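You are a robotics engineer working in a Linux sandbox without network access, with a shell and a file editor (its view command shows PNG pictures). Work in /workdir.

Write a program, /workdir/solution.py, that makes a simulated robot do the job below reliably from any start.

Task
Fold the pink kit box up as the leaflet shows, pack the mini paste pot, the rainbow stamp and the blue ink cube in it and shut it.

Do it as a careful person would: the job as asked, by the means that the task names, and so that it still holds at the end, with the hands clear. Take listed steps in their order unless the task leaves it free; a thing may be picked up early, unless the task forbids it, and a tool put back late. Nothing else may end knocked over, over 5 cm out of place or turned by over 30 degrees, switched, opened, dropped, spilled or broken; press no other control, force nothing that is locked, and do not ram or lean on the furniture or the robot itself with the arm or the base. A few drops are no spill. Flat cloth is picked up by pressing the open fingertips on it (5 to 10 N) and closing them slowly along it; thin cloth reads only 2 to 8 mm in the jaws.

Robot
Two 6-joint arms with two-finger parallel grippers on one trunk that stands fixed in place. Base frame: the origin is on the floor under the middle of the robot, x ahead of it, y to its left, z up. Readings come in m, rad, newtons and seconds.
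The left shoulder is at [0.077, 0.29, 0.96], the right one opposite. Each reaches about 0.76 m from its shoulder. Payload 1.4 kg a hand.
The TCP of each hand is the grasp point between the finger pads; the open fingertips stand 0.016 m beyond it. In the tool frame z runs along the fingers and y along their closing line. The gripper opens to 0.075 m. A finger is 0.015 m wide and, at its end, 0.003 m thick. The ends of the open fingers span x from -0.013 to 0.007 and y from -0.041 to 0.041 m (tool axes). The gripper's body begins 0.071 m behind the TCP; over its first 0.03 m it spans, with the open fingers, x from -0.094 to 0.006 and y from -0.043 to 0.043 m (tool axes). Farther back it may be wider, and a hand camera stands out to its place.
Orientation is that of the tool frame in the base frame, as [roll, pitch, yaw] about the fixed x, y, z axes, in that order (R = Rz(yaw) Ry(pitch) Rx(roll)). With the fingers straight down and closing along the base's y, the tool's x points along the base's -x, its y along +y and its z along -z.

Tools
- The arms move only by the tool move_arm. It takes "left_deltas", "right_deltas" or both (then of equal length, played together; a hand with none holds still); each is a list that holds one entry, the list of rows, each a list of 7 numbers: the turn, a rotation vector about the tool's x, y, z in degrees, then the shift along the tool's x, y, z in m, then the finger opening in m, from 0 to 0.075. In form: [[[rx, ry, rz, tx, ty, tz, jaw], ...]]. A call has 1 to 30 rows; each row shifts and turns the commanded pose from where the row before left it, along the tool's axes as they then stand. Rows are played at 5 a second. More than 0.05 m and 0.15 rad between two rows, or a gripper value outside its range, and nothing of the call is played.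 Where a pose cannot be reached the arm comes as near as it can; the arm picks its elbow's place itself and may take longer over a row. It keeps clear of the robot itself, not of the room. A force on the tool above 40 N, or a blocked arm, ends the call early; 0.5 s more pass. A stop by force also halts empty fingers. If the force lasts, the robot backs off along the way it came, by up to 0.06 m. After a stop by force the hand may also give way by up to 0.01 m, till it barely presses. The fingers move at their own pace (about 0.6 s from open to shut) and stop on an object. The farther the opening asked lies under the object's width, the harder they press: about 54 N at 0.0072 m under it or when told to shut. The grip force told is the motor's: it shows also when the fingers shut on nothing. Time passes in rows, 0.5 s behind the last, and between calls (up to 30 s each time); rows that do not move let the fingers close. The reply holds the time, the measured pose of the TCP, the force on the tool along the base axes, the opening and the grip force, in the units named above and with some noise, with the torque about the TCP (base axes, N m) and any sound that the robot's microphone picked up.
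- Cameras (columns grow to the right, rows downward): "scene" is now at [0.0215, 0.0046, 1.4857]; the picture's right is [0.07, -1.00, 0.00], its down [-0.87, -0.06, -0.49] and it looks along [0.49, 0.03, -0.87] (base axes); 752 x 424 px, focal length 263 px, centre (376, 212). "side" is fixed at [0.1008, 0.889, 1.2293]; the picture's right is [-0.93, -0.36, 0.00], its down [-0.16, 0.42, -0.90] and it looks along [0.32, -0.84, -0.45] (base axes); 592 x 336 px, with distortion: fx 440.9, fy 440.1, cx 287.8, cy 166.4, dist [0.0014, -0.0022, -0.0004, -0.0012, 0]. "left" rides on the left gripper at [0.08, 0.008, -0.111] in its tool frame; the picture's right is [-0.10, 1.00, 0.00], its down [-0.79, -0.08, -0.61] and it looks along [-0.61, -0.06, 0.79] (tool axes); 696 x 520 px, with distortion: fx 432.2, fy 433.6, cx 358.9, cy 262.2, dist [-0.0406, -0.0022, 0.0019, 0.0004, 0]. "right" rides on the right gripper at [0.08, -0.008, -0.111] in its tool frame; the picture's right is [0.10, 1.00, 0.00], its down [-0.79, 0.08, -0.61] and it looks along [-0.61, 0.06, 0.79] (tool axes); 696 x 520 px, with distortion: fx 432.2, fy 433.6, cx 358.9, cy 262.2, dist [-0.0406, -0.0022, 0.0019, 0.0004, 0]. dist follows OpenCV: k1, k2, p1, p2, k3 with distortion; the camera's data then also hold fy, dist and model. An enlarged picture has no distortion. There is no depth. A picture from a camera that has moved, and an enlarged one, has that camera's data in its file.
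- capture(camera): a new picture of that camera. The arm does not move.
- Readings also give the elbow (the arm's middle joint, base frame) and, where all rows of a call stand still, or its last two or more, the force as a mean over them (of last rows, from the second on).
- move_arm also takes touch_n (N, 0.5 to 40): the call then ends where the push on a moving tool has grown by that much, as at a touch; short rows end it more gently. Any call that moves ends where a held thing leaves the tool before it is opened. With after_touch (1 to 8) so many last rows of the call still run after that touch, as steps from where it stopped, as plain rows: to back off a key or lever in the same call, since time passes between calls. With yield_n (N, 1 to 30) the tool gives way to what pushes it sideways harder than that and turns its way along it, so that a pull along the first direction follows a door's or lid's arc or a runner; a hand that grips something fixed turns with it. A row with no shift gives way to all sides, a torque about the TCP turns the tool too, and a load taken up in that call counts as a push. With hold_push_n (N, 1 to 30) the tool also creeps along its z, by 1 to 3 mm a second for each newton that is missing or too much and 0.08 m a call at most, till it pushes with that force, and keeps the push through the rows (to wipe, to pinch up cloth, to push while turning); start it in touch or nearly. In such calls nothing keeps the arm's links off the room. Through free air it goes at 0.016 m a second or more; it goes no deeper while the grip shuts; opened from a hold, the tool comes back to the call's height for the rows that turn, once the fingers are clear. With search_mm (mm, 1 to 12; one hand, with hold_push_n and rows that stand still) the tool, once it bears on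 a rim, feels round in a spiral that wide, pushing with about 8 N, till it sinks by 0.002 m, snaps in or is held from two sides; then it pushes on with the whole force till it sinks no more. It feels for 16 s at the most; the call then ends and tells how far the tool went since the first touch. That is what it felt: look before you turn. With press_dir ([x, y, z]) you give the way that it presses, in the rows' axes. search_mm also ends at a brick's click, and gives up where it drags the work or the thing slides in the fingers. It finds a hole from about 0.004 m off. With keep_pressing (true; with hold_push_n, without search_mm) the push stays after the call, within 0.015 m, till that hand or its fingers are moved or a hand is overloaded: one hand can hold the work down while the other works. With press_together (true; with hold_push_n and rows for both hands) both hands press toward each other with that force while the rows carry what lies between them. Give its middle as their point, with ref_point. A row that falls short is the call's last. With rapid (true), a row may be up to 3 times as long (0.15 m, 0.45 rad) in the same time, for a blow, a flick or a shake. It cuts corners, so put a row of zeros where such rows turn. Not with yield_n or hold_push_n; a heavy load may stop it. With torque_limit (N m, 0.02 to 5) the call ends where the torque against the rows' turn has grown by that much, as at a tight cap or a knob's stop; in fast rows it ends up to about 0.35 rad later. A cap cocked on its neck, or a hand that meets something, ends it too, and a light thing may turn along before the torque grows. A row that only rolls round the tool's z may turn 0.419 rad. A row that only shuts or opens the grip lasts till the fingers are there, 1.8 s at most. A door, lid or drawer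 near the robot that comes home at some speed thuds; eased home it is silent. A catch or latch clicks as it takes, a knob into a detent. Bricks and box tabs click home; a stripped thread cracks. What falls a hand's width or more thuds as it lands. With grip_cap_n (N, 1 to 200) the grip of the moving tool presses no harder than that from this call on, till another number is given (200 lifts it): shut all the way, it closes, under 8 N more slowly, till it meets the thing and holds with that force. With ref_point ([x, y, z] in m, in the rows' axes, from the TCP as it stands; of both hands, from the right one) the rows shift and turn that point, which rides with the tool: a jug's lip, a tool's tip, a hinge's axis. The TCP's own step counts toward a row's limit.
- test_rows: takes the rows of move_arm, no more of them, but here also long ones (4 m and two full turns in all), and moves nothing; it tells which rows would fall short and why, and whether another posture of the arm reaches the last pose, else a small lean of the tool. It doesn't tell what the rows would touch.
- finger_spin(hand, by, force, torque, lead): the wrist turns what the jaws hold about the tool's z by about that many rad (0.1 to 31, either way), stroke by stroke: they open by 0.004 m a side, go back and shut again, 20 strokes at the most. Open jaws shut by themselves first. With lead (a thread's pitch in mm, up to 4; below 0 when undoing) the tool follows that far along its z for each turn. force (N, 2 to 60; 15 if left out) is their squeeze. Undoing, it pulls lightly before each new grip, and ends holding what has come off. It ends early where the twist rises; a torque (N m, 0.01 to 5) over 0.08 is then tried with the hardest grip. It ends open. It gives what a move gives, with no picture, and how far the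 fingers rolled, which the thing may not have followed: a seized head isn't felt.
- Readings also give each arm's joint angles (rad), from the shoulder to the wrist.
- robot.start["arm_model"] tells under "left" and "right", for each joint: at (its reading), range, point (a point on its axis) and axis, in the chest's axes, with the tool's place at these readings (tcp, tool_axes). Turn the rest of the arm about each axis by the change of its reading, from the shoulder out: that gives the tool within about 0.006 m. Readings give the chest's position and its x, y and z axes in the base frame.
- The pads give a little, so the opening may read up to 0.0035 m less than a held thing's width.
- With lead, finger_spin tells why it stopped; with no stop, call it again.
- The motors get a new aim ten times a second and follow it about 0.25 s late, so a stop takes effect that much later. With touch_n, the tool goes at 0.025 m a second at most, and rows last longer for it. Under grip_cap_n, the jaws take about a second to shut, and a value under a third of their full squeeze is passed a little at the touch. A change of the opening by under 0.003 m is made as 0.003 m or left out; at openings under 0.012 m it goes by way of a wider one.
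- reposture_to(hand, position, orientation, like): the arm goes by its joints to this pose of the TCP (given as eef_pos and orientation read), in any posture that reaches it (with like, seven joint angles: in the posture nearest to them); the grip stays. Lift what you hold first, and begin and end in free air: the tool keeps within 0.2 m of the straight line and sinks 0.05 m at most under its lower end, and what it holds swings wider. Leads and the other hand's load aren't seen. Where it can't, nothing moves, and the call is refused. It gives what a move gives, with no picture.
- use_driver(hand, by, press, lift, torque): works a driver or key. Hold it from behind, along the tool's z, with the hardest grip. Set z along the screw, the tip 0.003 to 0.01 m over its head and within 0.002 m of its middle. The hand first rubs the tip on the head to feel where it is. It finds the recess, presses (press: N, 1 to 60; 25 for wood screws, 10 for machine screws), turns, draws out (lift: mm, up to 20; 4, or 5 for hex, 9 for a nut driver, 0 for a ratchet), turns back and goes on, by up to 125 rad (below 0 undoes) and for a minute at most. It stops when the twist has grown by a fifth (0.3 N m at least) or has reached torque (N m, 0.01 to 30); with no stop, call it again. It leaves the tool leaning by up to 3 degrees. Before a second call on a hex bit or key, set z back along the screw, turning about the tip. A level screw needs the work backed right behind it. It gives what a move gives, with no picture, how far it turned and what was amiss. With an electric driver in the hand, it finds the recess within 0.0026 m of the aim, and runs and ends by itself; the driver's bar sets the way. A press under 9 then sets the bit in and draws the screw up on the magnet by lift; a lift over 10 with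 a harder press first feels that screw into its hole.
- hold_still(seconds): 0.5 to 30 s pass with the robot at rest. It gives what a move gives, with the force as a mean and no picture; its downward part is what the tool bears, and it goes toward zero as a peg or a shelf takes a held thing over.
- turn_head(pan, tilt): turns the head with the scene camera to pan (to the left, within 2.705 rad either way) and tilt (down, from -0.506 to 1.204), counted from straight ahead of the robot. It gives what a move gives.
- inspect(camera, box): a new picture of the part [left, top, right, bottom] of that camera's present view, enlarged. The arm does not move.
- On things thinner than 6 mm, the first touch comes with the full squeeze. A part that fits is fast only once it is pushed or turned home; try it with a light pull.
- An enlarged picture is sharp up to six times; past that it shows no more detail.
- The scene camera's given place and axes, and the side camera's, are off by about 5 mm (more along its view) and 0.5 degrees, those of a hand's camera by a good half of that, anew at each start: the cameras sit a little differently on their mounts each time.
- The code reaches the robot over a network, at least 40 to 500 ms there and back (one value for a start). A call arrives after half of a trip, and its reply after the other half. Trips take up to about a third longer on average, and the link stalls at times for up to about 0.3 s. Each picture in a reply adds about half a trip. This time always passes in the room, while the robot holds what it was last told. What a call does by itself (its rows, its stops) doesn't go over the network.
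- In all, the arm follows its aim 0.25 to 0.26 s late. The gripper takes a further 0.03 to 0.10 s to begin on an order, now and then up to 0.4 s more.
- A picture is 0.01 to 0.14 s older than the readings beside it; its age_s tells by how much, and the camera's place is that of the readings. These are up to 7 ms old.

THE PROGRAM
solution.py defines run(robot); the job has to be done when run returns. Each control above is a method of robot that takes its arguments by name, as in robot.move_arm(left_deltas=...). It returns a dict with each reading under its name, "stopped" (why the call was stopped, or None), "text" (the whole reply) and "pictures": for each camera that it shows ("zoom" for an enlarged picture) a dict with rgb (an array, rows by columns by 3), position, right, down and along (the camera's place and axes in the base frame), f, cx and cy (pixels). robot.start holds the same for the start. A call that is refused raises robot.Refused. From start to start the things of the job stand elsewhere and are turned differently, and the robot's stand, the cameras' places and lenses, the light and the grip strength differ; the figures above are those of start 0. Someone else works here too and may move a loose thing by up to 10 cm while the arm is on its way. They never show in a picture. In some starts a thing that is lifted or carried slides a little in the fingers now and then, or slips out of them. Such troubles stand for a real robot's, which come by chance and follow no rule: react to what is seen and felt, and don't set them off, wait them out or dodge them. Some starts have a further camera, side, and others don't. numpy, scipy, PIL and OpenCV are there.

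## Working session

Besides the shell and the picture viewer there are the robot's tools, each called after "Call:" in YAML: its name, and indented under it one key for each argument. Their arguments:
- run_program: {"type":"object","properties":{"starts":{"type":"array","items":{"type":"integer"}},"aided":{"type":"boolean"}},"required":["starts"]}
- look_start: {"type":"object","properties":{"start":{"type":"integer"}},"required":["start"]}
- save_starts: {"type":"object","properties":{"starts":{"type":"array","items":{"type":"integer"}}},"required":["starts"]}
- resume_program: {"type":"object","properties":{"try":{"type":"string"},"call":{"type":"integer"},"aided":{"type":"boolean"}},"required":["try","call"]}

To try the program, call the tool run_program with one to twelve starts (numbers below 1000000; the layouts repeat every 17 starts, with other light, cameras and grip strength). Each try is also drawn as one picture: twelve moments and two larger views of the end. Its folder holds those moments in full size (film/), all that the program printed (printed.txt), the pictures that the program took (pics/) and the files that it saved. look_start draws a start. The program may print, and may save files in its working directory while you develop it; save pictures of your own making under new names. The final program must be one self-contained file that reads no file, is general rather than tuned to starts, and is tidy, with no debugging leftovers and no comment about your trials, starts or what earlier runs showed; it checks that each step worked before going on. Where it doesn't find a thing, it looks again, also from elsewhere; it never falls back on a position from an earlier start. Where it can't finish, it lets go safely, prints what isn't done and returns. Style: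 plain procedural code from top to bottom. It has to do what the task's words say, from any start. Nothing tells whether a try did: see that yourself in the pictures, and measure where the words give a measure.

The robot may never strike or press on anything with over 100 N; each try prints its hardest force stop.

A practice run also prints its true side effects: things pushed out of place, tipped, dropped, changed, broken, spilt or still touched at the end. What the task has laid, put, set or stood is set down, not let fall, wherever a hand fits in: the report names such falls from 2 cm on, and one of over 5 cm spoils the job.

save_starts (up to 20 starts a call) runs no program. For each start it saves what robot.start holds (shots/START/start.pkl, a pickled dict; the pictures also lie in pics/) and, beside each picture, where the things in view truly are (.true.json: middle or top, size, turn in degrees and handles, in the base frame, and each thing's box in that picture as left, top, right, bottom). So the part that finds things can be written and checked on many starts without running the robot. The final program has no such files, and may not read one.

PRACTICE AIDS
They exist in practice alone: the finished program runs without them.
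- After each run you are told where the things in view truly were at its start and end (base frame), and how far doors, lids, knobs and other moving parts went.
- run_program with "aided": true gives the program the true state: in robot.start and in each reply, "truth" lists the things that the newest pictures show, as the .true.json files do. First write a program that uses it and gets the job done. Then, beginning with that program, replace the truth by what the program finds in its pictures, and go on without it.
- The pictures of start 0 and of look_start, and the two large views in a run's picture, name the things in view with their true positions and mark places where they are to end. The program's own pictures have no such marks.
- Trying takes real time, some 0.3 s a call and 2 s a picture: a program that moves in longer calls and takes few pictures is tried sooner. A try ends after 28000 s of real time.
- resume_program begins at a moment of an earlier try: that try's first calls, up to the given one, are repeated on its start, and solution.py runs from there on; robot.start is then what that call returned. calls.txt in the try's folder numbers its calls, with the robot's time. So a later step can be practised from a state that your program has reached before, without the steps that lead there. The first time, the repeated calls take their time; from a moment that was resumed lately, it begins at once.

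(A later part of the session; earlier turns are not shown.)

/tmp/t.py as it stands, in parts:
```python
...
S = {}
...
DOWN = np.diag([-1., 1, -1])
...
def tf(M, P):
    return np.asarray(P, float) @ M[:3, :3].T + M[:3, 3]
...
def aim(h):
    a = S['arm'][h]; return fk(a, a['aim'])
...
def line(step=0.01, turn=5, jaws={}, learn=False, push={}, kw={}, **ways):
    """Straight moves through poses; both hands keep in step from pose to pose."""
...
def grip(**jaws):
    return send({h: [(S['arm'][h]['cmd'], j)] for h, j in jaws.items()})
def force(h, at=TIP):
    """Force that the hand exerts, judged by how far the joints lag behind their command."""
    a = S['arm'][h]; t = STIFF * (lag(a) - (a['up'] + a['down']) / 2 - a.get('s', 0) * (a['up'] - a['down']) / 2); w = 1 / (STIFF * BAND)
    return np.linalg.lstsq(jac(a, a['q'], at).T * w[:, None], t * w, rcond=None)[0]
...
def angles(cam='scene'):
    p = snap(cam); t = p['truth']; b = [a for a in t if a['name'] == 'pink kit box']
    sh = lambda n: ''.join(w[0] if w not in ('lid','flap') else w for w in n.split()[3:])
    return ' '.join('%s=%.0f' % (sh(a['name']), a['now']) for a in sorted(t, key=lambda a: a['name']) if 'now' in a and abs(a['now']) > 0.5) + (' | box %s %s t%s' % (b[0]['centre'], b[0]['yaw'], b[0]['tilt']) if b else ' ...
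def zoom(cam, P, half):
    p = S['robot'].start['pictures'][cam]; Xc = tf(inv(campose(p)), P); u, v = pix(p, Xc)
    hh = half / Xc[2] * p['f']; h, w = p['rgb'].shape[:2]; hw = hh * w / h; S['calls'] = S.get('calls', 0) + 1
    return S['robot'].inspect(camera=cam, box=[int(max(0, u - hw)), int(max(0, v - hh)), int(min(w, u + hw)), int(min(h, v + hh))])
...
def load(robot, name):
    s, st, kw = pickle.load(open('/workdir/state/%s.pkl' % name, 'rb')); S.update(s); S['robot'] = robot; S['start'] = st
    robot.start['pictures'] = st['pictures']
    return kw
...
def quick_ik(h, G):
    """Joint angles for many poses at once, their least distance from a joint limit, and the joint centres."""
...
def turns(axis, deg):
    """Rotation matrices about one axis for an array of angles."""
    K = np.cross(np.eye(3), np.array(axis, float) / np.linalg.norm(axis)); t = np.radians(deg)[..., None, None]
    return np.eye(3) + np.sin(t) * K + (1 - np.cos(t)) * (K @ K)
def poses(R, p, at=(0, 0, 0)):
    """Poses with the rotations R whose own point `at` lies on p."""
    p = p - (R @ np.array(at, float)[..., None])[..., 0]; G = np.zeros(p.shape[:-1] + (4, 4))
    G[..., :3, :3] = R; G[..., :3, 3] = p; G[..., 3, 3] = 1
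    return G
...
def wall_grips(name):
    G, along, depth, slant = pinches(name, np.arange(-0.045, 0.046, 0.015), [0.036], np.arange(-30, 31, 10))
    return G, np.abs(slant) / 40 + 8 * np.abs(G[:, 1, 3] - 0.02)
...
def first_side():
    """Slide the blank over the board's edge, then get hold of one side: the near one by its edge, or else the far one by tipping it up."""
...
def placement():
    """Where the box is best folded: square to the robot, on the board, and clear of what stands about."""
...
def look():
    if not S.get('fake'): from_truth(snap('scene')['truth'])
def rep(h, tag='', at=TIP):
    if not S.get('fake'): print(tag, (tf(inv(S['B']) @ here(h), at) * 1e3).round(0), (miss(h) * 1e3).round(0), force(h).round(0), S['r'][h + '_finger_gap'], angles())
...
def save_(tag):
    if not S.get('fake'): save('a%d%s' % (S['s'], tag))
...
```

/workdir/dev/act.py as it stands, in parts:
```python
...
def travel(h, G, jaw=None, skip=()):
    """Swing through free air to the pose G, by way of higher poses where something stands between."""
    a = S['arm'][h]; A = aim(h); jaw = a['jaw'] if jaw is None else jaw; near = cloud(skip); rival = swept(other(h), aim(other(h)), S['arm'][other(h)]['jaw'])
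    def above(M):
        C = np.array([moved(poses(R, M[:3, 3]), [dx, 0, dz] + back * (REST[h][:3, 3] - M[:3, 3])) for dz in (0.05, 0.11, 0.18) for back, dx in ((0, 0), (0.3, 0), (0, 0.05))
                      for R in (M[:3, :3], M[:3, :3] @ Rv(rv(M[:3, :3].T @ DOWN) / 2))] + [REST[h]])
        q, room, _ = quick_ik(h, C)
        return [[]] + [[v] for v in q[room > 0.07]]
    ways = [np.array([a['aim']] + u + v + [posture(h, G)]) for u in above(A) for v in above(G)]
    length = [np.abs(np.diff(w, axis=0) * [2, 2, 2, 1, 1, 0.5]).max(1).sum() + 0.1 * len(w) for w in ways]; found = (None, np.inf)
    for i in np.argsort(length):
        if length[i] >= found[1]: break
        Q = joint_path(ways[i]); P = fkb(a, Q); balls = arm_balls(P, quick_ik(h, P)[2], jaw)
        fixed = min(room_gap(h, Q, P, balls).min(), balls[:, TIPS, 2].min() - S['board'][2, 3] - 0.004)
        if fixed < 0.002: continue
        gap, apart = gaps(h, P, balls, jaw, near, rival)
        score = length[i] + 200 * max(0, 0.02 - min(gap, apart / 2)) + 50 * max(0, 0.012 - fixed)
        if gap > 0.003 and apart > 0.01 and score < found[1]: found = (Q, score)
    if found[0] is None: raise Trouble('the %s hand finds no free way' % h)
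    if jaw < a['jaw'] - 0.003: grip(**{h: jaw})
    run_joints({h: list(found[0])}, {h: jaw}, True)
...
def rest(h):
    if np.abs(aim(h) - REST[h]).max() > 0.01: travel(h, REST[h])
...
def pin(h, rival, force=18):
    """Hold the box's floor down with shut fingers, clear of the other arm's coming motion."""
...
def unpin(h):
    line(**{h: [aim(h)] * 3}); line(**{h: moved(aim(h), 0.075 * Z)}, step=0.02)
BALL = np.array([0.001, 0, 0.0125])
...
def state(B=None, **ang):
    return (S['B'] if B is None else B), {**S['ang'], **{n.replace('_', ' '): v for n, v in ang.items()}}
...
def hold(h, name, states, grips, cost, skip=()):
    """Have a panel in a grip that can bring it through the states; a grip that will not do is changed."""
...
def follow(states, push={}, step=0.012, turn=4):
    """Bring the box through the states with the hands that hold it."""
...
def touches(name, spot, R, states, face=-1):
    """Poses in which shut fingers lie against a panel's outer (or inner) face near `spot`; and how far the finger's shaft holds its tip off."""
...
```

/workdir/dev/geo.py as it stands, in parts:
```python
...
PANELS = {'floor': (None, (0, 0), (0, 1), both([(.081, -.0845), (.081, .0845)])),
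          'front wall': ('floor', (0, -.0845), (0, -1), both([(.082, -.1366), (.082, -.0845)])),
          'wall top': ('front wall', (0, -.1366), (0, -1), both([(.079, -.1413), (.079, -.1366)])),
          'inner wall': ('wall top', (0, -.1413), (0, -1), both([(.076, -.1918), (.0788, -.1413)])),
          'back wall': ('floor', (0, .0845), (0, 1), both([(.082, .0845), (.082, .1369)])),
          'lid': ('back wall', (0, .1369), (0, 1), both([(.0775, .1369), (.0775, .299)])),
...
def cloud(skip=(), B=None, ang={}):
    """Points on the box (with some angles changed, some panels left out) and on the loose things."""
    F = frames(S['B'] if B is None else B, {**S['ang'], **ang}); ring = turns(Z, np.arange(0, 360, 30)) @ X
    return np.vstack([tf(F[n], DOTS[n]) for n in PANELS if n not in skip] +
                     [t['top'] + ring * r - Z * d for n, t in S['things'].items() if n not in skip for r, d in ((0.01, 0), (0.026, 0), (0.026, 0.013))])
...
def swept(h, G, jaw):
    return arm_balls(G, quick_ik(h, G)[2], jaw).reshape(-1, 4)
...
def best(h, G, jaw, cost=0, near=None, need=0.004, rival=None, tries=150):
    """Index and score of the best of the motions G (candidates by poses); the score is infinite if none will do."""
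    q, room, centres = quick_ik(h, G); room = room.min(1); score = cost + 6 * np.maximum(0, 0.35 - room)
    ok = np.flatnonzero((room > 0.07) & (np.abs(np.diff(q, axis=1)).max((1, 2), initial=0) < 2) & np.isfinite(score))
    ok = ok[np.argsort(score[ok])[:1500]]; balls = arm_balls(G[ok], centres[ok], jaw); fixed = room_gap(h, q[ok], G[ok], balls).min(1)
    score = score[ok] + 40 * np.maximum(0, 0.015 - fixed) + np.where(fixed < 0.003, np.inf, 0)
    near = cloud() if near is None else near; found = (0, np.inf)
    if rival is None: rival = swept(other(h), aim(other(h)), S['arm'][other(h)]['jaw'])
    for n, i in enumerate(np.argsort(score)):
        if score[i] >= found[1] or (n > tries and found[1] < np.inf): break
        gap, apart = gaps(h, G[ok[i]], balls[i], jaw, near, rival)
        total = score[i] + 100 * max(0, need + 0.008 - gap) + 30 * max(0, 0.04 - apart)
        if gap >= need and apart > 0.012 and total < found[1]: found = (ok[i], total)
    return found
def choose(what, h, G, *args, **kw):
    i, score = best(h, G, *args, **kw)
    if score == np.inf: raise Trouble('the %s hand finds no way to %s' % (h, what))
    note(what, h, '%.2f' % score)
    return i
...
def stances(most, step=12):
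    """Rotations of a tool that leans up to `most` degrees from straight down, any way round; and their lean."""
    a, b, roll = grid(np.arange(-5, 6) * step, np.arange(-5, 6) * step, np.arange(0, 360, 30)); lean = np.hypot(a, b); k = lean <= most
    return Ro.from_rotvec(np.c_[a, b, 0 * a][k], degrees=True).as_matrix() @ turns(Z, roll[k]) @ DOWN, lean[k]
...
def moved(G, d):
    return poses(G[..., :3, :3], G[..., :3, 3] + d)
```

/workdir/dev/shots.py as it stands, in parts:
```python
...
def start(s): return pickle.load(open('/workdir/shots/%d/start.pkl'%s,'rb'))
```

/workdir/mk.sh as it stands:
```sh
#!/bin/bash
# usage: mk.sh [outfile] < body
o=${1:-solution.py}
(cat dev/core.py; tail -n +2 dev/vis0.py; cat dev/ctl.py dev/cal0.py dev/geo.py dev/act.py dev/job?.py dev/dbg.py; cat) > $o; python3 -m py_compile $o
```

Call:
resume_program:
  try: "028_start5"
  call: 37
  aided: true

```text
start 5: the program crashed; ended at 179 s after 54 calls; force stops 0; side effects: kit box is still touched; picture: runs/030_start5/film.png
truly, at the start (base frame, m): pink kit box middle [0.432, 0.108, 0.739], turned 0.0 degrees; mini paste pot middle [0.266, -0.178, 0.749], turned -130.0 degrees; pink kit box inside top [0.432, 0.11, 0.74], turned 0.0 degrees; rainbow stamp middle [0.534, -0.234, 0.749], turned 17.0 degrees; blue ink cube middle [0.327, -0.089, 0.748], turned 0.0 degrees; pink kit box left side middle [0.325, 0.108, 0.739], turned to -0.0 degrees (shut 90.0, open 0.0); pink kit box left back ear middle [0.324, 0.218, 0.739], turned to 0.0 degrees (shut 90.0, open 0.0); pink kit box left front ear middle [0.325, -0.004, 0.739], turned to -0.0 degrees (shut 90.0, open 0.0); black project board middle [0.437, 0.12, 0.734], turned -90.0 degrees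; pink kit box back wall middle [0.431, 0.219, 0.739], turned to -0.0 degrees (shut 90.0, open 0.0); pink kit box front wall middle [0.432, -0.002, 0.739], turned to -0.0 degrees (shut 90.0, open 0.0); pink kit box inner wall middle [0.432, -0.059, 0.739], turned to -0.0 degrees (shut 90.0, open 0.0); pink kit box left lid wing middle [0.332, 0.329, 0.739], turned to 0.0 degrees (shut 90.0, open 0.0); pink kit box wall top middle [0.432, -0.031, 0.739], turned to -0.0 degrees (shut 90.0, open 0.0); pink kit box right side middle [0.539, 0.109, 0.739], turned to -0.0 degrees (shut 90.0, open 0.0); pink kit box lid middle [0.431, 0.326, 0.739], turned to 0.0 degrees (shut 90.0, open 0.0)
truly, at the end (base frame, m): pink kit box middle [0.393, 0.099, 0.739], turned 0.0 degrees; mini paste pot middle [0.266, -0.178, 0.749], turned -130.0 degrees; pink kit box inside top [0.393, 0.1, 0.74], turned 0.0 degrees; rainbow stamp middle [0.534, -0.234, 0.749], turned 17.0 degrees; blue ink cube middle [0.3, -0.097, 0.748], turned 13.0 degrees; black project board middle [0.437, 0.12, 0.734], turned -90.0 degrees; pink kit box left side middle [0.291, 0.099, 0.754], turned to 36.4 degrees (shut 90.0, open 0.0); pink kit box back wall middle [0.393, 0.209, 0.739], turned to 0.0 degrees (shut 90.0, open 0.0); pink kit box right side middle [0.5, 0.098, 0.739], turned to 1.0 degrees (shut 90.0, open 0.0); pink kit box right back ear middle [0.499, 0.208, 0.74], turned to 0.5 degrees (shut 90.0, open 0.0); pink kit box left back ear middle [0.291, 0.209, 0.754], turned to 0.0 degrees (shut 90.0, open 0.0); pink kit box left front ear middle [0.291, -0.013, 0.754], turned to 0.0 degrees (shut 90.0, open 0.0); pink kit box front wall middle [0.392, -0.012, 0.739], turned to 0.0 degrees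 (shut 90.0, open 0.0); pink kit box lid middle [0.393, 0.316, 0.739], turned to -0.0 degrees (shut 90.0, open 0.0); pink kit box right front ear middle [0.499, -0.013, 0.74], turned to 0.3 degrees (shut 90.0, open 0.0); pink kit box right lid wing middle [0.491, 0.32, 0.739], turned to 0.4 degrees (shut 90.0, open 0.0)
truly, parts that move: pink kit box left side turns from 90 (shut) to 0 (open) degrees: -0 at the start, -0 to 72.8 on the way, 36.4 at the end; pink kit box left back ear turns from 90 (shut) to 0 (open) degrees: 0 at the start, 0 to 0 on the way, 0 at the end; pink kit box left front ear turns from 90 (shut) to 0 (open) degrees: -0 at the start, -0 to -0 on the way, 0 at the end; pink kit box back wall turns from 90 (shut) to 0 (open) degrees: -0 at the start, -0 to 0.2 on the way, 0 at the end; pink kit box front wall turns from 90 (shut) to 0 (open) degrees: -0 at the start, -0 to -0 on the way, 0 at the end; pink kit box inner wall turns from 90 (shut) to 0 (open) degrees: -0 at the start, -0 to -0 on the way, 0 at the end; pink kit box left lid wing turns from 90 (shut) to 0 (open) degrees: 0 at the start, 0 to 0 on the way, 0 at the end; pink kit box wall top turns from 90 (shut) to 0 (open) degrees: -0 at the start, -0 to -0 on the way, 0 at the end
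slide left 0.038 0.04 24.0 0.012
hold the floor down left 2.97
up [-77.  -0.  55.] [ 2. -0.  4.] [3. 1. 0.] 0.0403 ls=73 | box [0.395, 0.108, 0.739] 1.0 t0
deep [-74.   1.  28.] [-3.  1. -4.] [ 2. -0. -1.] 0.04 ls=64 | box [0.395, 0.108, 0.739] 1.0 t0
shut [-88.  -1.  21.] [0. 0. 0.] [ 0. -0.  1.] 0.0012 ls=69 | box [0.395, 0.108, 0.739] 1.0 t0
place 0.4 0.08 0.0
hold the floor down left 1.96
held [-86.  -1.  22.] [ 1. -0.  2.] [-0. -0. -1.] 0.0012 ls=67 rs=1 | box [0.393, 0.099, 0.74] 0.0 t1
open [-88.  -2.  19.] [-1. -1. -2.] [-0. -0. -0.] 0.06 ls=36 rs=1 | box [0.393, 0.099, 0.739] 0.0 t0
Traceback (most recent call last):
  File "solution.py", line 802, in run
    pin('left', swept(h, aim(h)[None], 0.05), 12); rep(h, 'held'); S['held'].pop(h); grip(right=0.06); rep(h, 'open'); line(right=moved(aim(h), [-0.01, 0, 0.06])); look(); rep(h, 'free'); unpin('left'); look(); save_('free')
                                                                                                                       ~~~~^^^^^^^^^^^^^^^^^^^^^^^^^^^^^^^^^^^^^^^
  File "solution.py", line 243, in line
    return run_joints(paths, jaws, learn, push, **kw)
  File "solution.py", line 220, in run_joints
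    r = send(cmds, **kw)
  File "solution.py", line 199, in send
    raise Trouble(str(r['stopped']) + ' ' + ' '.join(l for l in r['text'].split('\n') if 'reach' in l or 'meet' in l))
<run_path>.Trouble: None right hand out of reach, approached as far as the arm can: row 6 (row 6: the arm would meet the other arm; short by 0.009 m and 0.0 rad)
```

```bash
cd /workdir && sed -i 's/30 \* max(0, 0.04 - apart)/40 * max(0, 0.05 - apart)/; s/apart > 0.012 and total/apart > 0.022 and total/' dev/geo.py && sed -i 's/gap > 0.003 and apart > 0.01 and/gap > 0.003 and apart > 0.02 and/' dev/act.py && ./mk.sh <<'E'
def run(robot):
    load(robot, 'a5cal'); S.update(spring=20, s=5); look()
    h = first_side(); P = moved(placement(), [-0.01, 0.02, 0]); follow([state(moved(S['B'], 0.008 * Z)), state(moved(P, 0.008 * Z)), state(P)], {h: -0 * Z})
    S['held'].pop(h); grip(right=0.06); line(right=moved(aim(h), [-0.01, 0, 0.06])); look(); rep(h, 'free'); save_('free')
    name = 'left side'; R, lean = stances(50); keys = [S['ang'][name], 90, 120, 160]
    G, off = touches(name, (-0.123, -0.05), R, [state(left_side=d) for d in keys]); i = choose('x', h, G, 0, off.max(1) * 300 + lean / 40, cloud(PANELS), rival=[])
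    travel(h, moved(G[i, 0], [-0.02, 0, 0.05]), 0); pin('left', swept(h, G[i], 0), 12)
    at = lambda ds: list(touches(name, (-0.123, -0.05), R[i:i + 1], [state(left_side=d) for d in ds])[0][0])
    lo = S['ang'][name] - 8; line(right=[moved(at([lo])[0], [-0.01, 0, 0.03]), moved(at([lo])[0], [-0.01, 0, 0])] + at([lo]))
    for d in (80, 95, 110, 125, 140, 155):
        t = np.radians(d); line(right=at(np.linspace(lo, d, 10)), push={h: [2 * np.sin(t), 0, 2 * np.cos(t)]}); a = angles().split('|')[0]; f = force(h).round(1)
        line(right=at(np.linspace(d, lo, 10))); print(d, a, f, '->', angles().split('|')[0])
E
```

```text
(no output)
```

Call:
resume_program:
  try: "028_start5"
  call: 37
  aided: true

```text
start 5: the program crashed; ended at 186 s after 54 calls; force stops 0; side effects: kit box is still touched; picture: runs/031_start5/film.png
truly, at the start (base frame, m): pink kit box middle [0.432, 0.108, 0.739], turned 0.0 degrees; mini paste pot middle [0.266, -0.178, 0.749], turned -130.0 degrees; pink kit box inside top [0.432, 0.11, 0.74], turned 0.0 degrees; rainbow stamp middle [0.534, -0.234, 0.749], turned 17.0 degrees; blue ink cube middle [0.327, -0.089, 0.748], turned 0.0 degrees; pink kit box left side middle [0.325, 0.108, 0.739], turned to -0.0 degrees (shut 90.0, open 0.0); pink kit box left back ear middle [0.324, 0.218, 0.739], turned to 0.0 degrees (shut 90.0, open 0.0); pink kit box left front ear middle [0.325, -0.004, 0.739], turned to -0.0 degrees (shut 90.0, open 0.0); black project board middle [0.437, 0.12, 0.734], turned -90.0 degrees; pink kit box back wall middle [0.431, 0.219, 0.739], turned to -0.0 degrees (shut 90.0, open 0.0); pink kit box front wall middle [0.432, -0.002, 0.739], turned to -0.0 degrees (shut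 90.0, open 0.0); pink kit box inner wall middle [0.432, -0.059, 0.739], turned to -0.0 degrees (shut 90.0, open 0.0); pink kit box left lid wing middle [0.332, 0.329, 0.739], turned to 0.0 degrees (shut 90.0, open 0.0); pink kit box wall top middle [0.432, -0.031, 0.739], turned to -0.0 degrees (shut 90.0, open 0.0); pink kit box right side middle [0.539, 0.109, 0.739], turned to -0.0 degrees (shut 90.0, open 0.0); pink kit box lid middle [0.431, 0.326, 0.739], turned to 0.0 degrees (shut 90.0, open 0.0)
truly, at the end (base frame, m): pink kit box middle [0.404, 0.099, 0.739], turned 0.0 degrees; mini paste pot middle [0.266, -0.178, 0.749], turned -130.0 degrees; pink kit box inside top [0.404, 0.1, 0.74], turned 0.0 degrees; rainbow stamp middle [0.534, -0.234, 0.749], turned 17.0 degrees; blue ink cube middle [0.3, -0.095, 0.748], turned 9.0 degrees; black project board middle [0.437, 0.12, 0.734], turned -90.0 degrees; pink kit box left side middle [0.302, 0.099, 0.754], turned to 36.3 degrees (shut 90.0, open 0.0); pink kit box left front ear middle [0.303, -0.013, 0.754], turned to 0.0 degrees (shut 90.0, open 0.0); pink kit box back wall middle [0.404, 0.21, 0.739], turned to 0.0 degrees (shut 90.0, open 0.0); pink kit box right back ear middle [0.511, 0.209, 0.74], turned to 0.3 degrees (shut 90.0, open 0.0); pink kit box right side middle [0.511, 0.099, 0.74], turned to 1.2 degrees (shut 90.0, open 0.0); pink kit box front wall middle [0.404, -0.012, 0.739], turned to -0.0 degrees (shut 90.0, open 0.0); pink kit box left back ear middle [0.302, 0.209, 0.754], turned to 0.0 degrees (shut 90.0, open 0.0); pink kit box lid middle [0.404, 0.317, 0.739], turned to -0.0 degrees (shut 90.0, open 0.0); pink kit box wall top middle [0.404, -0.04, 0.739], turned to 0.0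 degrees (shut 90.0, open 0.0); pink kit box right lid wing middle [0.502, 0.32, 0.739], turned to 0.3 degrees (shut 90.0, open 0.0)
truly, parts that move: pink kit box left side turns from 90 (shut) to 0 (open) degrees: -0 at the start, -0 to 72.2 on the way, 36.3 at the end; pink kit box left back ear turns from 90 (shut) to 0 (open) degrees: 0 at the start, 0 to 0 on the way, 0 at the end; pink kit box left front ear turns from 90 (shut) to 0 (open) degrees: -0 at the start, -0 to -0 on the way, 0 at the end; pink kit box back wall turns from 90 (shut) to 0 (open) degrees: -0 at the start, -0.2 to 0.1 on the way, 0 at the end; pink kit box front wall turns from 90 (shut) to 0 (open) degrees: -0 at the start, -0 to -0 on the way, -0 at the end; pink kit box inner wall turns from 90 (shut) to 0 (open) degrees: -0 at the start, -0 to -0 on the way, 0 at the end; pink kit box left lid wing turns from 90 (shut) to 0 (open) degrees: 0 at the start, 0 to 0 on the way, 0 at the end; pink kit box wall top turns from 90 (shut) to 0 (open) degrees: -0 at the start, -0 to -0 on the way, 0 at the end
slide left 0.038 0.04 24.0 0.012
hold the floor down left 3.80
up [-77.  -1.  54.] [ 2. -1.  3.] [2. 0. 1.] 0.0403 ls=72 | box [0.398, 0.107, 0.739] 2.0 t0
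deep [-74.  -0.  28.] [-3. -0. -4.] [ 2. -0. -1.] 0.04 ls=64 | box [0.398, 0.107, 0.739] 2.0 t0
shut [-87.  -2.  21.] [0. 0. 0.] [1. 0. 2.] 0.0012 ls=69 | box [0.398, 0.107, 0.739] 2.0 t0
place 0.4 0.08 0.0
free [-111.   -2.   80.] [ 0. -1. -1.] [0. 0. 1.] 0.06 ls=36 rs=1 | box [0.404, 0.099, 0.739] 0.0 t0
saved a5free at call 84
x right 2.44
hold the floor down left 1.14
Traceback (most recent call last):
  File "solution.py", line 807, in run
    lo = S['ang'][name] - 8; line(right=[moved(at([lo])[0], [-0.01, 0, 0.03]), moved(at([lo])[0], [-0.01, 0, 0])] + at([lo]))
                             ~~~~^^^^^^^^^^^^^^^^^^^^^^^^^^^^^^^^^^^^^^^^^^^^^^^^^^^^^^^^^^^^^^^^^^^^^^^^^^^^^^^^^^^^^^^^^^^^
  File "solution.py", line 243, in line
    return run_joints(paths, jaws, learn, push, **kw)
  File "solution.py", line 220, in run_joints
    r = send(cmds, **kw)
  File "solution.py", line 199, in send
    raise Trouble(str(r['stopped']) + ' ' + ' '.join(l for l in r['text'].split('\n') if 'reach' in l or 'meet' in l))
<run_path>.Trouble: None right hand out of reach, approached as far as the arm can: row 5 (row 5: the arm would meet the robot's body; short by 0.01 m and 0.0 rad)
```

```bash
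cd /workdir && ./mk.sh <<'E'
def run(robot):
    load(robot, 'a5free'); h = 'right'; B = S['B']; name = 'left side'
    R = (B[:3, :3] @ turns(Y, -14.) @ turns(X, 15.) @ turns(Z, 90.) @ DOWN)[None]
    if quick_ik(h, poses(R, tf(B, [-.08, -.04, .05])))[1][0] < .1: R = R @ turns(Z, 180.)
    def at(ds):
        t = np.radians(ds); r = np.interp(ds, [70, 100], [0.0525, 0.044]); w = np.interp(ds, [70, 100], [0, 1])[:, None]
        P = np.c_[-0.081 - r * np.cos(t), 0 * t - 0.04, r * np.sin(t)] + (1 - w) * [-0.003, 0, -0.005] + w * 0.004 * np.c_[-np.sin(t), 0 * t, np.cos(t) * -1]
        return list(poses(R, tf(B, P), BALL))
    lo = 28; G = np.array(at(np.array([lo, 90., 155.])))
    travel(h, moved(G[0], [0, 0, 0.05]), 0); pin('left', swept(h, G, 0), 12); line(right=G[0])
    for d in (80, 95, 110, 125, 140, 155):
        t = np.radians(d); line(right=at(np.linspace(lo, d, 12)), push={h: [2 * np.sin(t), 0, 2 * np.cos(t)]}); a = angles().split('|')[0]; f = force(h).round(1)
        line(right=at(np.linspace(d, lo, 10))); print(d, a, f, '->', angles().split('|')[0])
E
```

```text
(no output)
```

Call:
resume_program:
  try: "031_start5"
  call: 84
  aided: true

```text
start 5: the program ran to its end; ended at 230 s after 31 calls; force stops 0; side effects: kit box is still touched; picture: runs/032_start5/film.png
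truly, at the start (base frame, m): pink kit box middle [0.432, 0.108, 0.739], turned 0.0 degrees; mini paste pot middle [0.266, -0.178, 0.749], turned -130.0 degrees; pink kit box inside top [0.432, 0.11, 0.74], turned 0.0 degrees; rainbow stamp middle [0.534, -0.234, 0.749], turned 17.0 degrees; blue ink cube middle [0.327, -0.089, 0.748], turned 0.0 degrees; pink kit box left side middle [0.325, 0.108, 0.739], turned to -0.0 degrees (shut 90.0, open 0.0); pink kit box left back ear middle [0.324, 0.218, 0.739], turned to 0.0 degrees (shut 90.0, open 0.0); pink kit box left front ear middle [0.325, -0.004, 0.739], turned to -0.0 degrees (shut 90.0, open 0.0); black project board middle [0.437, 0.12, 0.734], turned -90.0 degrees; pink kit box back wall middle [0.431, 0.219, 0.739], turned to -0.0 degrees (shut 90.0, open 0.0); pink kit box front wall middle [0.432, -0.002, 0.739], turned to -0.0 degrees (shut 90.0, open 0.0); pink kit box inner wall middle [0.432, -0.059, 0.739], turned to -0.0 degrees (shut 90.0, open 0.0); pink kit box left lid wing middle [0.332, 0.329, 0.739], turned to 0.0 degrees (shut 90.0, open 0.0); pink kit box wall top middle [0.432, -0.031, 0.739], turned to -0.0 degrees (shut 90.0, open 0.0); pink kit box right side middle [0.539, 0.109, 0.739], turned to -0.0 degrees (shut 90.0, open 0.0); pink kit box lid middle [0.431, 0.326, 0.739], turned to 0.0 degrees (shut 90.0, open 0.0)
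truly, at the end (base frame, m): pink kit box middle [0.405, 0.099, 0.739], turned 0.0 degrees; mini paste pot middle [0.266, -0.178, 0.749], turned -130.0 degrees; pink kit box inside top [0.405, 0.1, 0.74], turned 0.0 degrees; rainbow stamp middle [0.534, -0.234, 0.749], turned 17.0 degrees; blue ink cube middle [0.3, -0.095, 0.748], turned 9.0 degrees; black project board middle [0.437, 0.12, 0.734], turned -90.0 degrees; pink kit box left side middle [0.318, 0.099, 0.765], turned to 78.0 degrees (shut 90.0, open 0.0); pink kit box right side middle [0.512, 0.099, 0.74], turned to 1.1 degrees (shut 90.0, open 0.0); pink kit box back wall middle [0.405, 0.21, 0.739], turned to 0.0 degrees (shut 90.0, open 0.0); pink kit box right back ear middle [0.511, 0.209, 0.74], turned to 0.3 degrees (shut 90.0, open 0.0); pink kit box left front ear middle [0.318, -0.013, 0.764], turned to -0.9 degrees (shut 90.0, open 0.0); pink kit box left back ear middle [0.318, 0.209, 0.764], turned to -1.0 degrees (shut 90.0, open 0.0); pink kit box front wall middle [0.405, -0.012, 0.739], turned to -0.0 degrees (shut 90.0, open 0.0); pink kit box wall top middle [0.405, -0.04, 0.739], turned to 0.0 degrees (shut 90.0, open 0.0); pink kit box lid middle [0.404, 0.317, 0.739], turned to -0.0 degrees (shut 90.0, open 0.0); pink kit box right front ear middle [0.512, -0.012, 0.74], turned to 0.3 degrees (shut 90.0, open 0.0)
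truly, parts that move: pink kit box left side turns from 90 (shut) to 0 (open) degrees: -0 at the start, -0 to 142 on the way, 78 at the end; pink kit box left back ear turns from 90 (shut) to 0 (open) degrees: 0 at the start, -8 to 0 on the way, -1 at the end; pink kit box left front ear turns from 90 (shut) to 0 (open) degrees: -0 at the start, -8 to -0 on the way, -0.9 at the end; pink kit box back wall turns from 90 (shut) to 0 (open) degrees: -0 at the start, -0.2 to 0.1 on the way, 0 at the end; pink kit box front wall turns from 90 (shut) to 0 (open) degrees: -0 at the start, -0 to -0 on the way, -0 at the end; pink kit box inner wall turns from 90 (shut) to 0 (open) degrees: -0 at the start, -0 to -0 on the way, -0 at the end; pink kit box left lid wing turns from 90 (shut) to 0 (open) degrees: 0 at the start, 0 to 0 on the way, 0 at the end; pink kit box wall top turns from 90 (shut) to 0 (open) degrees: -0 at the start, -0 to -0 on the way, 0 at the end
hold the floor down left 1.57
80 ls=80 rs=1  [ 2.4  0.3 -1.1] -> ls=40 rs=1 
95 ls=92 rs=1  [ 2.1 -0.2 -0.1] -> ls=46 rs=1 
110 ls=104 rs=1  [ 2.9  0.4 -1.7] -> ls=53 rs=1 
125 ls=121 rs=1  [ 2.4  0.2 -1.1] -> ls=62 rs=1 
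140 lbe=-1 lfe=-1 ls=138 rs=1  [ 2.2  0.1 -1.3] -> lbe=-1 lfe=-1 ls=72 rs=1 
155 lbe=-8 lfe=-8 ls=142 rs=1  [ 3.7  1.  -5.6] -> lbe=-1 lfe=-1 ls=78 rs=1
```

```bash
cd /workdir && ./mk.sh <<'E'
def run(robot):
    load(robot, 'a5free'); h = 'right'; B = S['B']; name = 'left side'
    R = (B[:3, :3] @ turns(Y, -14.) @ turns(X, 15.) @ turns(Z, 90.) @ DOWN)[None]
    if quick_ik(h, poses(R, tf(B, [-.08, -.04, .05])))[1][0] < .1: R = R @ turns(Z, 180.)
    def at(ds):
        t = np.radians(ds); r = np.interp(ds, [70, 100], [0.0525, 0.044]); w = np.interp(ds, [70, 100], [0, 1])[:, None]
        P = np.c_[-0.081 - r * np.cos(t), 0 * t - 0.04, r * np.sin(t)] + (1 - w) * [-0.003, 0, -0.005] + w * 0.004 * np.c_[-np.sin(t), 0 * t, np.cos(t) * -1]
        return list(poses(R, tf(B, P), BALL))
    lo = 28; G = np.array(at(np.array([lo, 90., 155.])))
    travel(h, moved(G[0], [0, 0, 0.05]), 0); pin('left', swept(h, G, 0), 12); line(right=G[0])
    for d, wait in ((125, 0), (125, 0), (125, 0), (125, 8), (125, 30), (125, 30), (160, 10)):
        t = np.radians(d); line(right=at(np.linspace(lo, d, 12)), push={h: [2 * np.sin(t), 0, 2 * np.cos(t)]})
        if wait: robot.hold_still(seconds=wait); S['calls'] += 1
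        a = angles().split('|')[0]
        if d > 150: zoom('side', tf(B, [-0.05, 0, 0]), 0.1) if 'side' in robot.start['pictures'] else zoom('scene', tf(B, [-0.05, 0, 0]), 0.15)
        line(right=at(np.linspace(d, lo, 10))); print(d, wait, a, '->', angles().split('|')[0])
    line(right=moved(aim(h), 0.06 * Z)); unpin('left'); rest('left'); look(); robot.hold_still(seconds=30); S['calls'] += 1; print(angles())
    hold(h, name, [state(left_side=90)], *wall_grips(name)); rep(h, 'held'); G = aim(h)
    for z in (0.02, 0.04, 0.07):
        line(right=moved(G, z * Z)); rep(h, z)
    line(right=G)
E
```

```text
(no output)
```

Call:
resume_program:
  try: "031_start5"
  call: 84
  aided: true

```text
start 5: the program ran to its end; ended at 378 s after 62 calls; force stops 0; side effects: kit box left side is still touched; picture: runs/033_start5/film.png
truly, at the start (base frame, m): pink kit box middle [0.432, 0.108, 0.739], turned 0.0 degrees; mini paste pot middle [0.266, -0.178, 0.749], turned -130.0 degrees; pink kit box inside top [0.432, 0.11, 0.74], turned 0.0 degrees; rainbow stamp middle [0.534, -0.234, 0.749], turned 17.0 degrees; blue ink cube middle [0.327, -0.089, 0.748], turned 0.0 degrees; pink kit box left side middle [0.325, 0.108, 0.739], turned to -0.0 degrees (shut 90.0, open 0.0); pink kit box left back ear middle [0.324, 0.218, 0.739], turned to 0.0 degrees (shut 90.0, open 0.0); pink kit box left front ear middle [0.325, -0.004, 0.739], turned to -0.0 degrees (shut 90.0, open 0.0); black project board middle [0.437, 0.12, 0.734], turned -90.0 degrees; pink kit box back wall middle [0.431, 0.219, 0.739], turned to -0.0 degrees (shut 90.0, open 0.0); pink kit box front wall middle [0.432, -0.002, 0.739], turned to -0.0 degrees (shut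 90.0, open 0.0); pink kit box inner wall middle [0.432, -0.059, 0.739], turned to -0.0 degrees (shut 90.0, open 0.0); pink kit box left lid wing middle [0.332, 0.329, 0.739], turned to 0.0 degrees (shut 90.0, open 0.0); pink kit box wall top middle [0.432, -0.031, 0.739], turned to -0.0 degrees (shut 90.0, open 0.0); pink kit box right side middle [0.539, 0.109, 0.739], turned to -0.0 degrees (shut 90.0, open 0.0); pink kit box lid middle [0.431, 0.326, 0.739], turned to 0.0 degrees (shut 90.0, open 0.0)
truly, at the end (base frame, m): pink kit box middle [0.403, 0.099, 0.739], turned 0.0 degrees; mini paste pot middle [0.266, -0.178, 0.749], turned -130.0 degrees; pink kit box inside top [0.403, 0.1, 0.74], turned 0.0 degrees; rainbow stamp middle [0.534, -0.234, 0.749], turned 17.0 degrees; blue ink cube middle [0.3, -0.095, 0.748], turned 9.0 degrees; pink kit box left side middle [0.321, 0.099, 0.765], turned to 87.1 degrees (shut 90.0, open 0.0); pink kit box left front ear middle [0.317, -0.012, 0.765], turned to -8.7 degrees (shut 90.0, open 0.0); pink kit box left back ear middle [0.316, 0.208, 0.764], turned to -8.6 degrees (shut 90.0, open 0.0); black project board middle [0.437, 0.12, 0.734], turned -90.0 degrees; pink kit box front wall middle [0.404, -0.012, 0.739], turned to 0.0 degrees (shut 90.0, open 0.0); pink kit box wall top middle [0.404, -0.04, 0.74], turned to 0.0 degrees (shut 90.0, open 0.0); pink kit box back wall middle [0.403, 0.21, 0.739], turned to 0.1 degrees (shut 90.0, open 0.0); pink kit box inner wall middle [0.404, -0.068, 0.74], turned to -0.0 degrees (shut 90.0, open 0.0); pink kit box right side middle [0.51, 0.099, 0.74], turned to 1.1 degrees (shut 90.0, open 0.0); pink kit box right front ear middle [0.51, -0.012, 0.74], turned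 to 0.3 degrees (shut 90.0, open 0.0); pink kit box right back ear middle [0.51, 0.209, 0.74], turned to 0.3 degrees (shut 90.0, open 0.0)
truly, parts that move: pink kit box left side turns from 90 (shut) to 0 (open) degrees: -0 at the start, -0 to 146.6 on the way, 87.1 at the end; pink kit box left back ear turns from 90 (shut) to 0 (open) degrees: 0 at the start, -21 to 0 on the way, -8.6 at the end; pink kit box left front ear turns from 90 (shut) to 0 (open) degrees: -0 at the start, -21.1 to -0 on the way, -8.7 at the end; pink kit box back wall turns from 90 (shut) to 0 (open) degrees: -0 at the start, -0.9 to 0.1 on the way, 0.1 at the end; pink kit box front wall turns from 90 (shut) to 0 (open) degrees: -0 at the start, -0 to -0 on the way, 0 at the end; pink kit box inner wall turns from 90 (shut) to 0 (open) degrees: -0 at the start, -0 to -0 on the way, -0 at the end; pink kit box left lid wing turns from 90 (shut) to 0 (open) degrees: 0 at the start, 0 to 0 on the way, 0 at the end; pink kit box wall top turns from 90 (shut) to 0 (open) degrees: -0 at the start, -0 to -0 on the way, 0 at the end
hold the floor down left 1.57
125 0 ls=119 rs=1  -> ls=62 rs=1 
125 0 ls=125 rs=1  -> ls=67 rs=1 
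125 0 ls=124 rs=1  -> ls=69 rs=1 
125 8 ls=125 rs=1  -> ls=74 rs=1 
125 30 ls=125 rs=1  -> ls=74 rs=1 
125 30 ls=125 rs=1  -> ls=74 rs=1 
160 10 lbe=-21 lfe=-21 ls=147 rs=1  -> lbe=-9 lfe=-9 ls=87 rs=1 
lbe=-9 lfe=-9 ls=87 rs=1 | box [0.405, 0.099, 0.739] 0.0 t0
hold right left side 0.28
held [-83. -16.  21.] [0. 0. 0.] [-0. -0.  4.] 0.0012 lbe=-9 lfe=-9 ls=87 rs=1 | box [0.406, 0.099, 0.739] 0.0 t0
0.02 [-82. -16.  42.] [1. 0. 1.] [-0.  0.  0.] 0.0012 lbe=-9 lfe=-9 ls=81 rs=1 | box [0.406, 0.1, 0.752] 0.0 t6
0.04 [-83. -17.  61.] [-0. -1. -0.] [0. 0. 0.] 0.0012 lbe=-9 lfe=-9 ls=76 rs=1 | box [0.403, 0.098, 0.763] 0.0 t11
0.07 [-84. -17.  92.] [-2. -1.  1.] [ 0. -0. -0.] 0.0012 bw=-1 lbe=-9 lfe=-9 ls=67 rs=1 | box [0.4, 0.098, 0.783] 0.0 t20
```

```bash
cd /workdir && wc -l dev/*.py && cat mk.sh off.sh v.sh
```

```text
  101 dev/act.py
   39 dev/base0.py
   60 dev/cal0.py
   22 dev/cam.py
   81 dev/core.py
  177 dev/ctl.py
   41 dev/dbg.py
   41 dev/fitcol.py
  144 dev/geo.py
  137 dev/job1.py
   28 dev/kin.py
   15 dev/plot.py
    8 dev/shots.py
   58 dev/vis0.py
  952 total
#!/bin/bash
# usage: mk.sh [outfile] < body
o=${1:-solution.py}
(cat dev/core.py; tail -n +2 dev/vis0.py; cat dev/ctl.py dev/cal0.py dev/geo.py dev/act.py dev/job?.py dev/dbg.py; cat) > $o; python3 -m py_compile $o
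#!/bin/bash
# off.sh 'statements' [starts] : plan offline with a fake robot
./mk.sh /tmp/t.py <<Q
import sys; sys.path.insert(0,'/workdir/dev')
for s in ${2:-range(17)}:
    fake(s); t=time.time(); print('--',s)
    try:
        rest('left'); rest('right'); $1
    except Trouble as e: print('TROUBLE',e)
    print('%.0fs'%(time.time()-t))
Q
python3 /tmp/t.py 2>&1 | grep -v "${3:-^lean}" | tr '\n' ';' | sed 's/-- /\n/g; s/hold the floor down/pin/g'
#!/bin/bash
# v.sh run pattern cols scale [last n]
python3 - "$@" <<'P'
import sys,glob,re; sys.path.insert(0,'/workdir/dev')
import cam
a=sys.argv; run=sorted(glob.glob('/workdir/runs/'+a[1]+'*'))[-1]
fs=[f for f in sorted(glob.glob(run+'/pics/*.png')) if re.search(a[2],f.split('/')[-1]) and '/000_' not in f]
if len(a)>5: fs=eval('fs['+a[5]+']')
print(len(fs)); cam.montage(fs,'/tmp/a.png',int(a[3]),float(a[4]))
P
```

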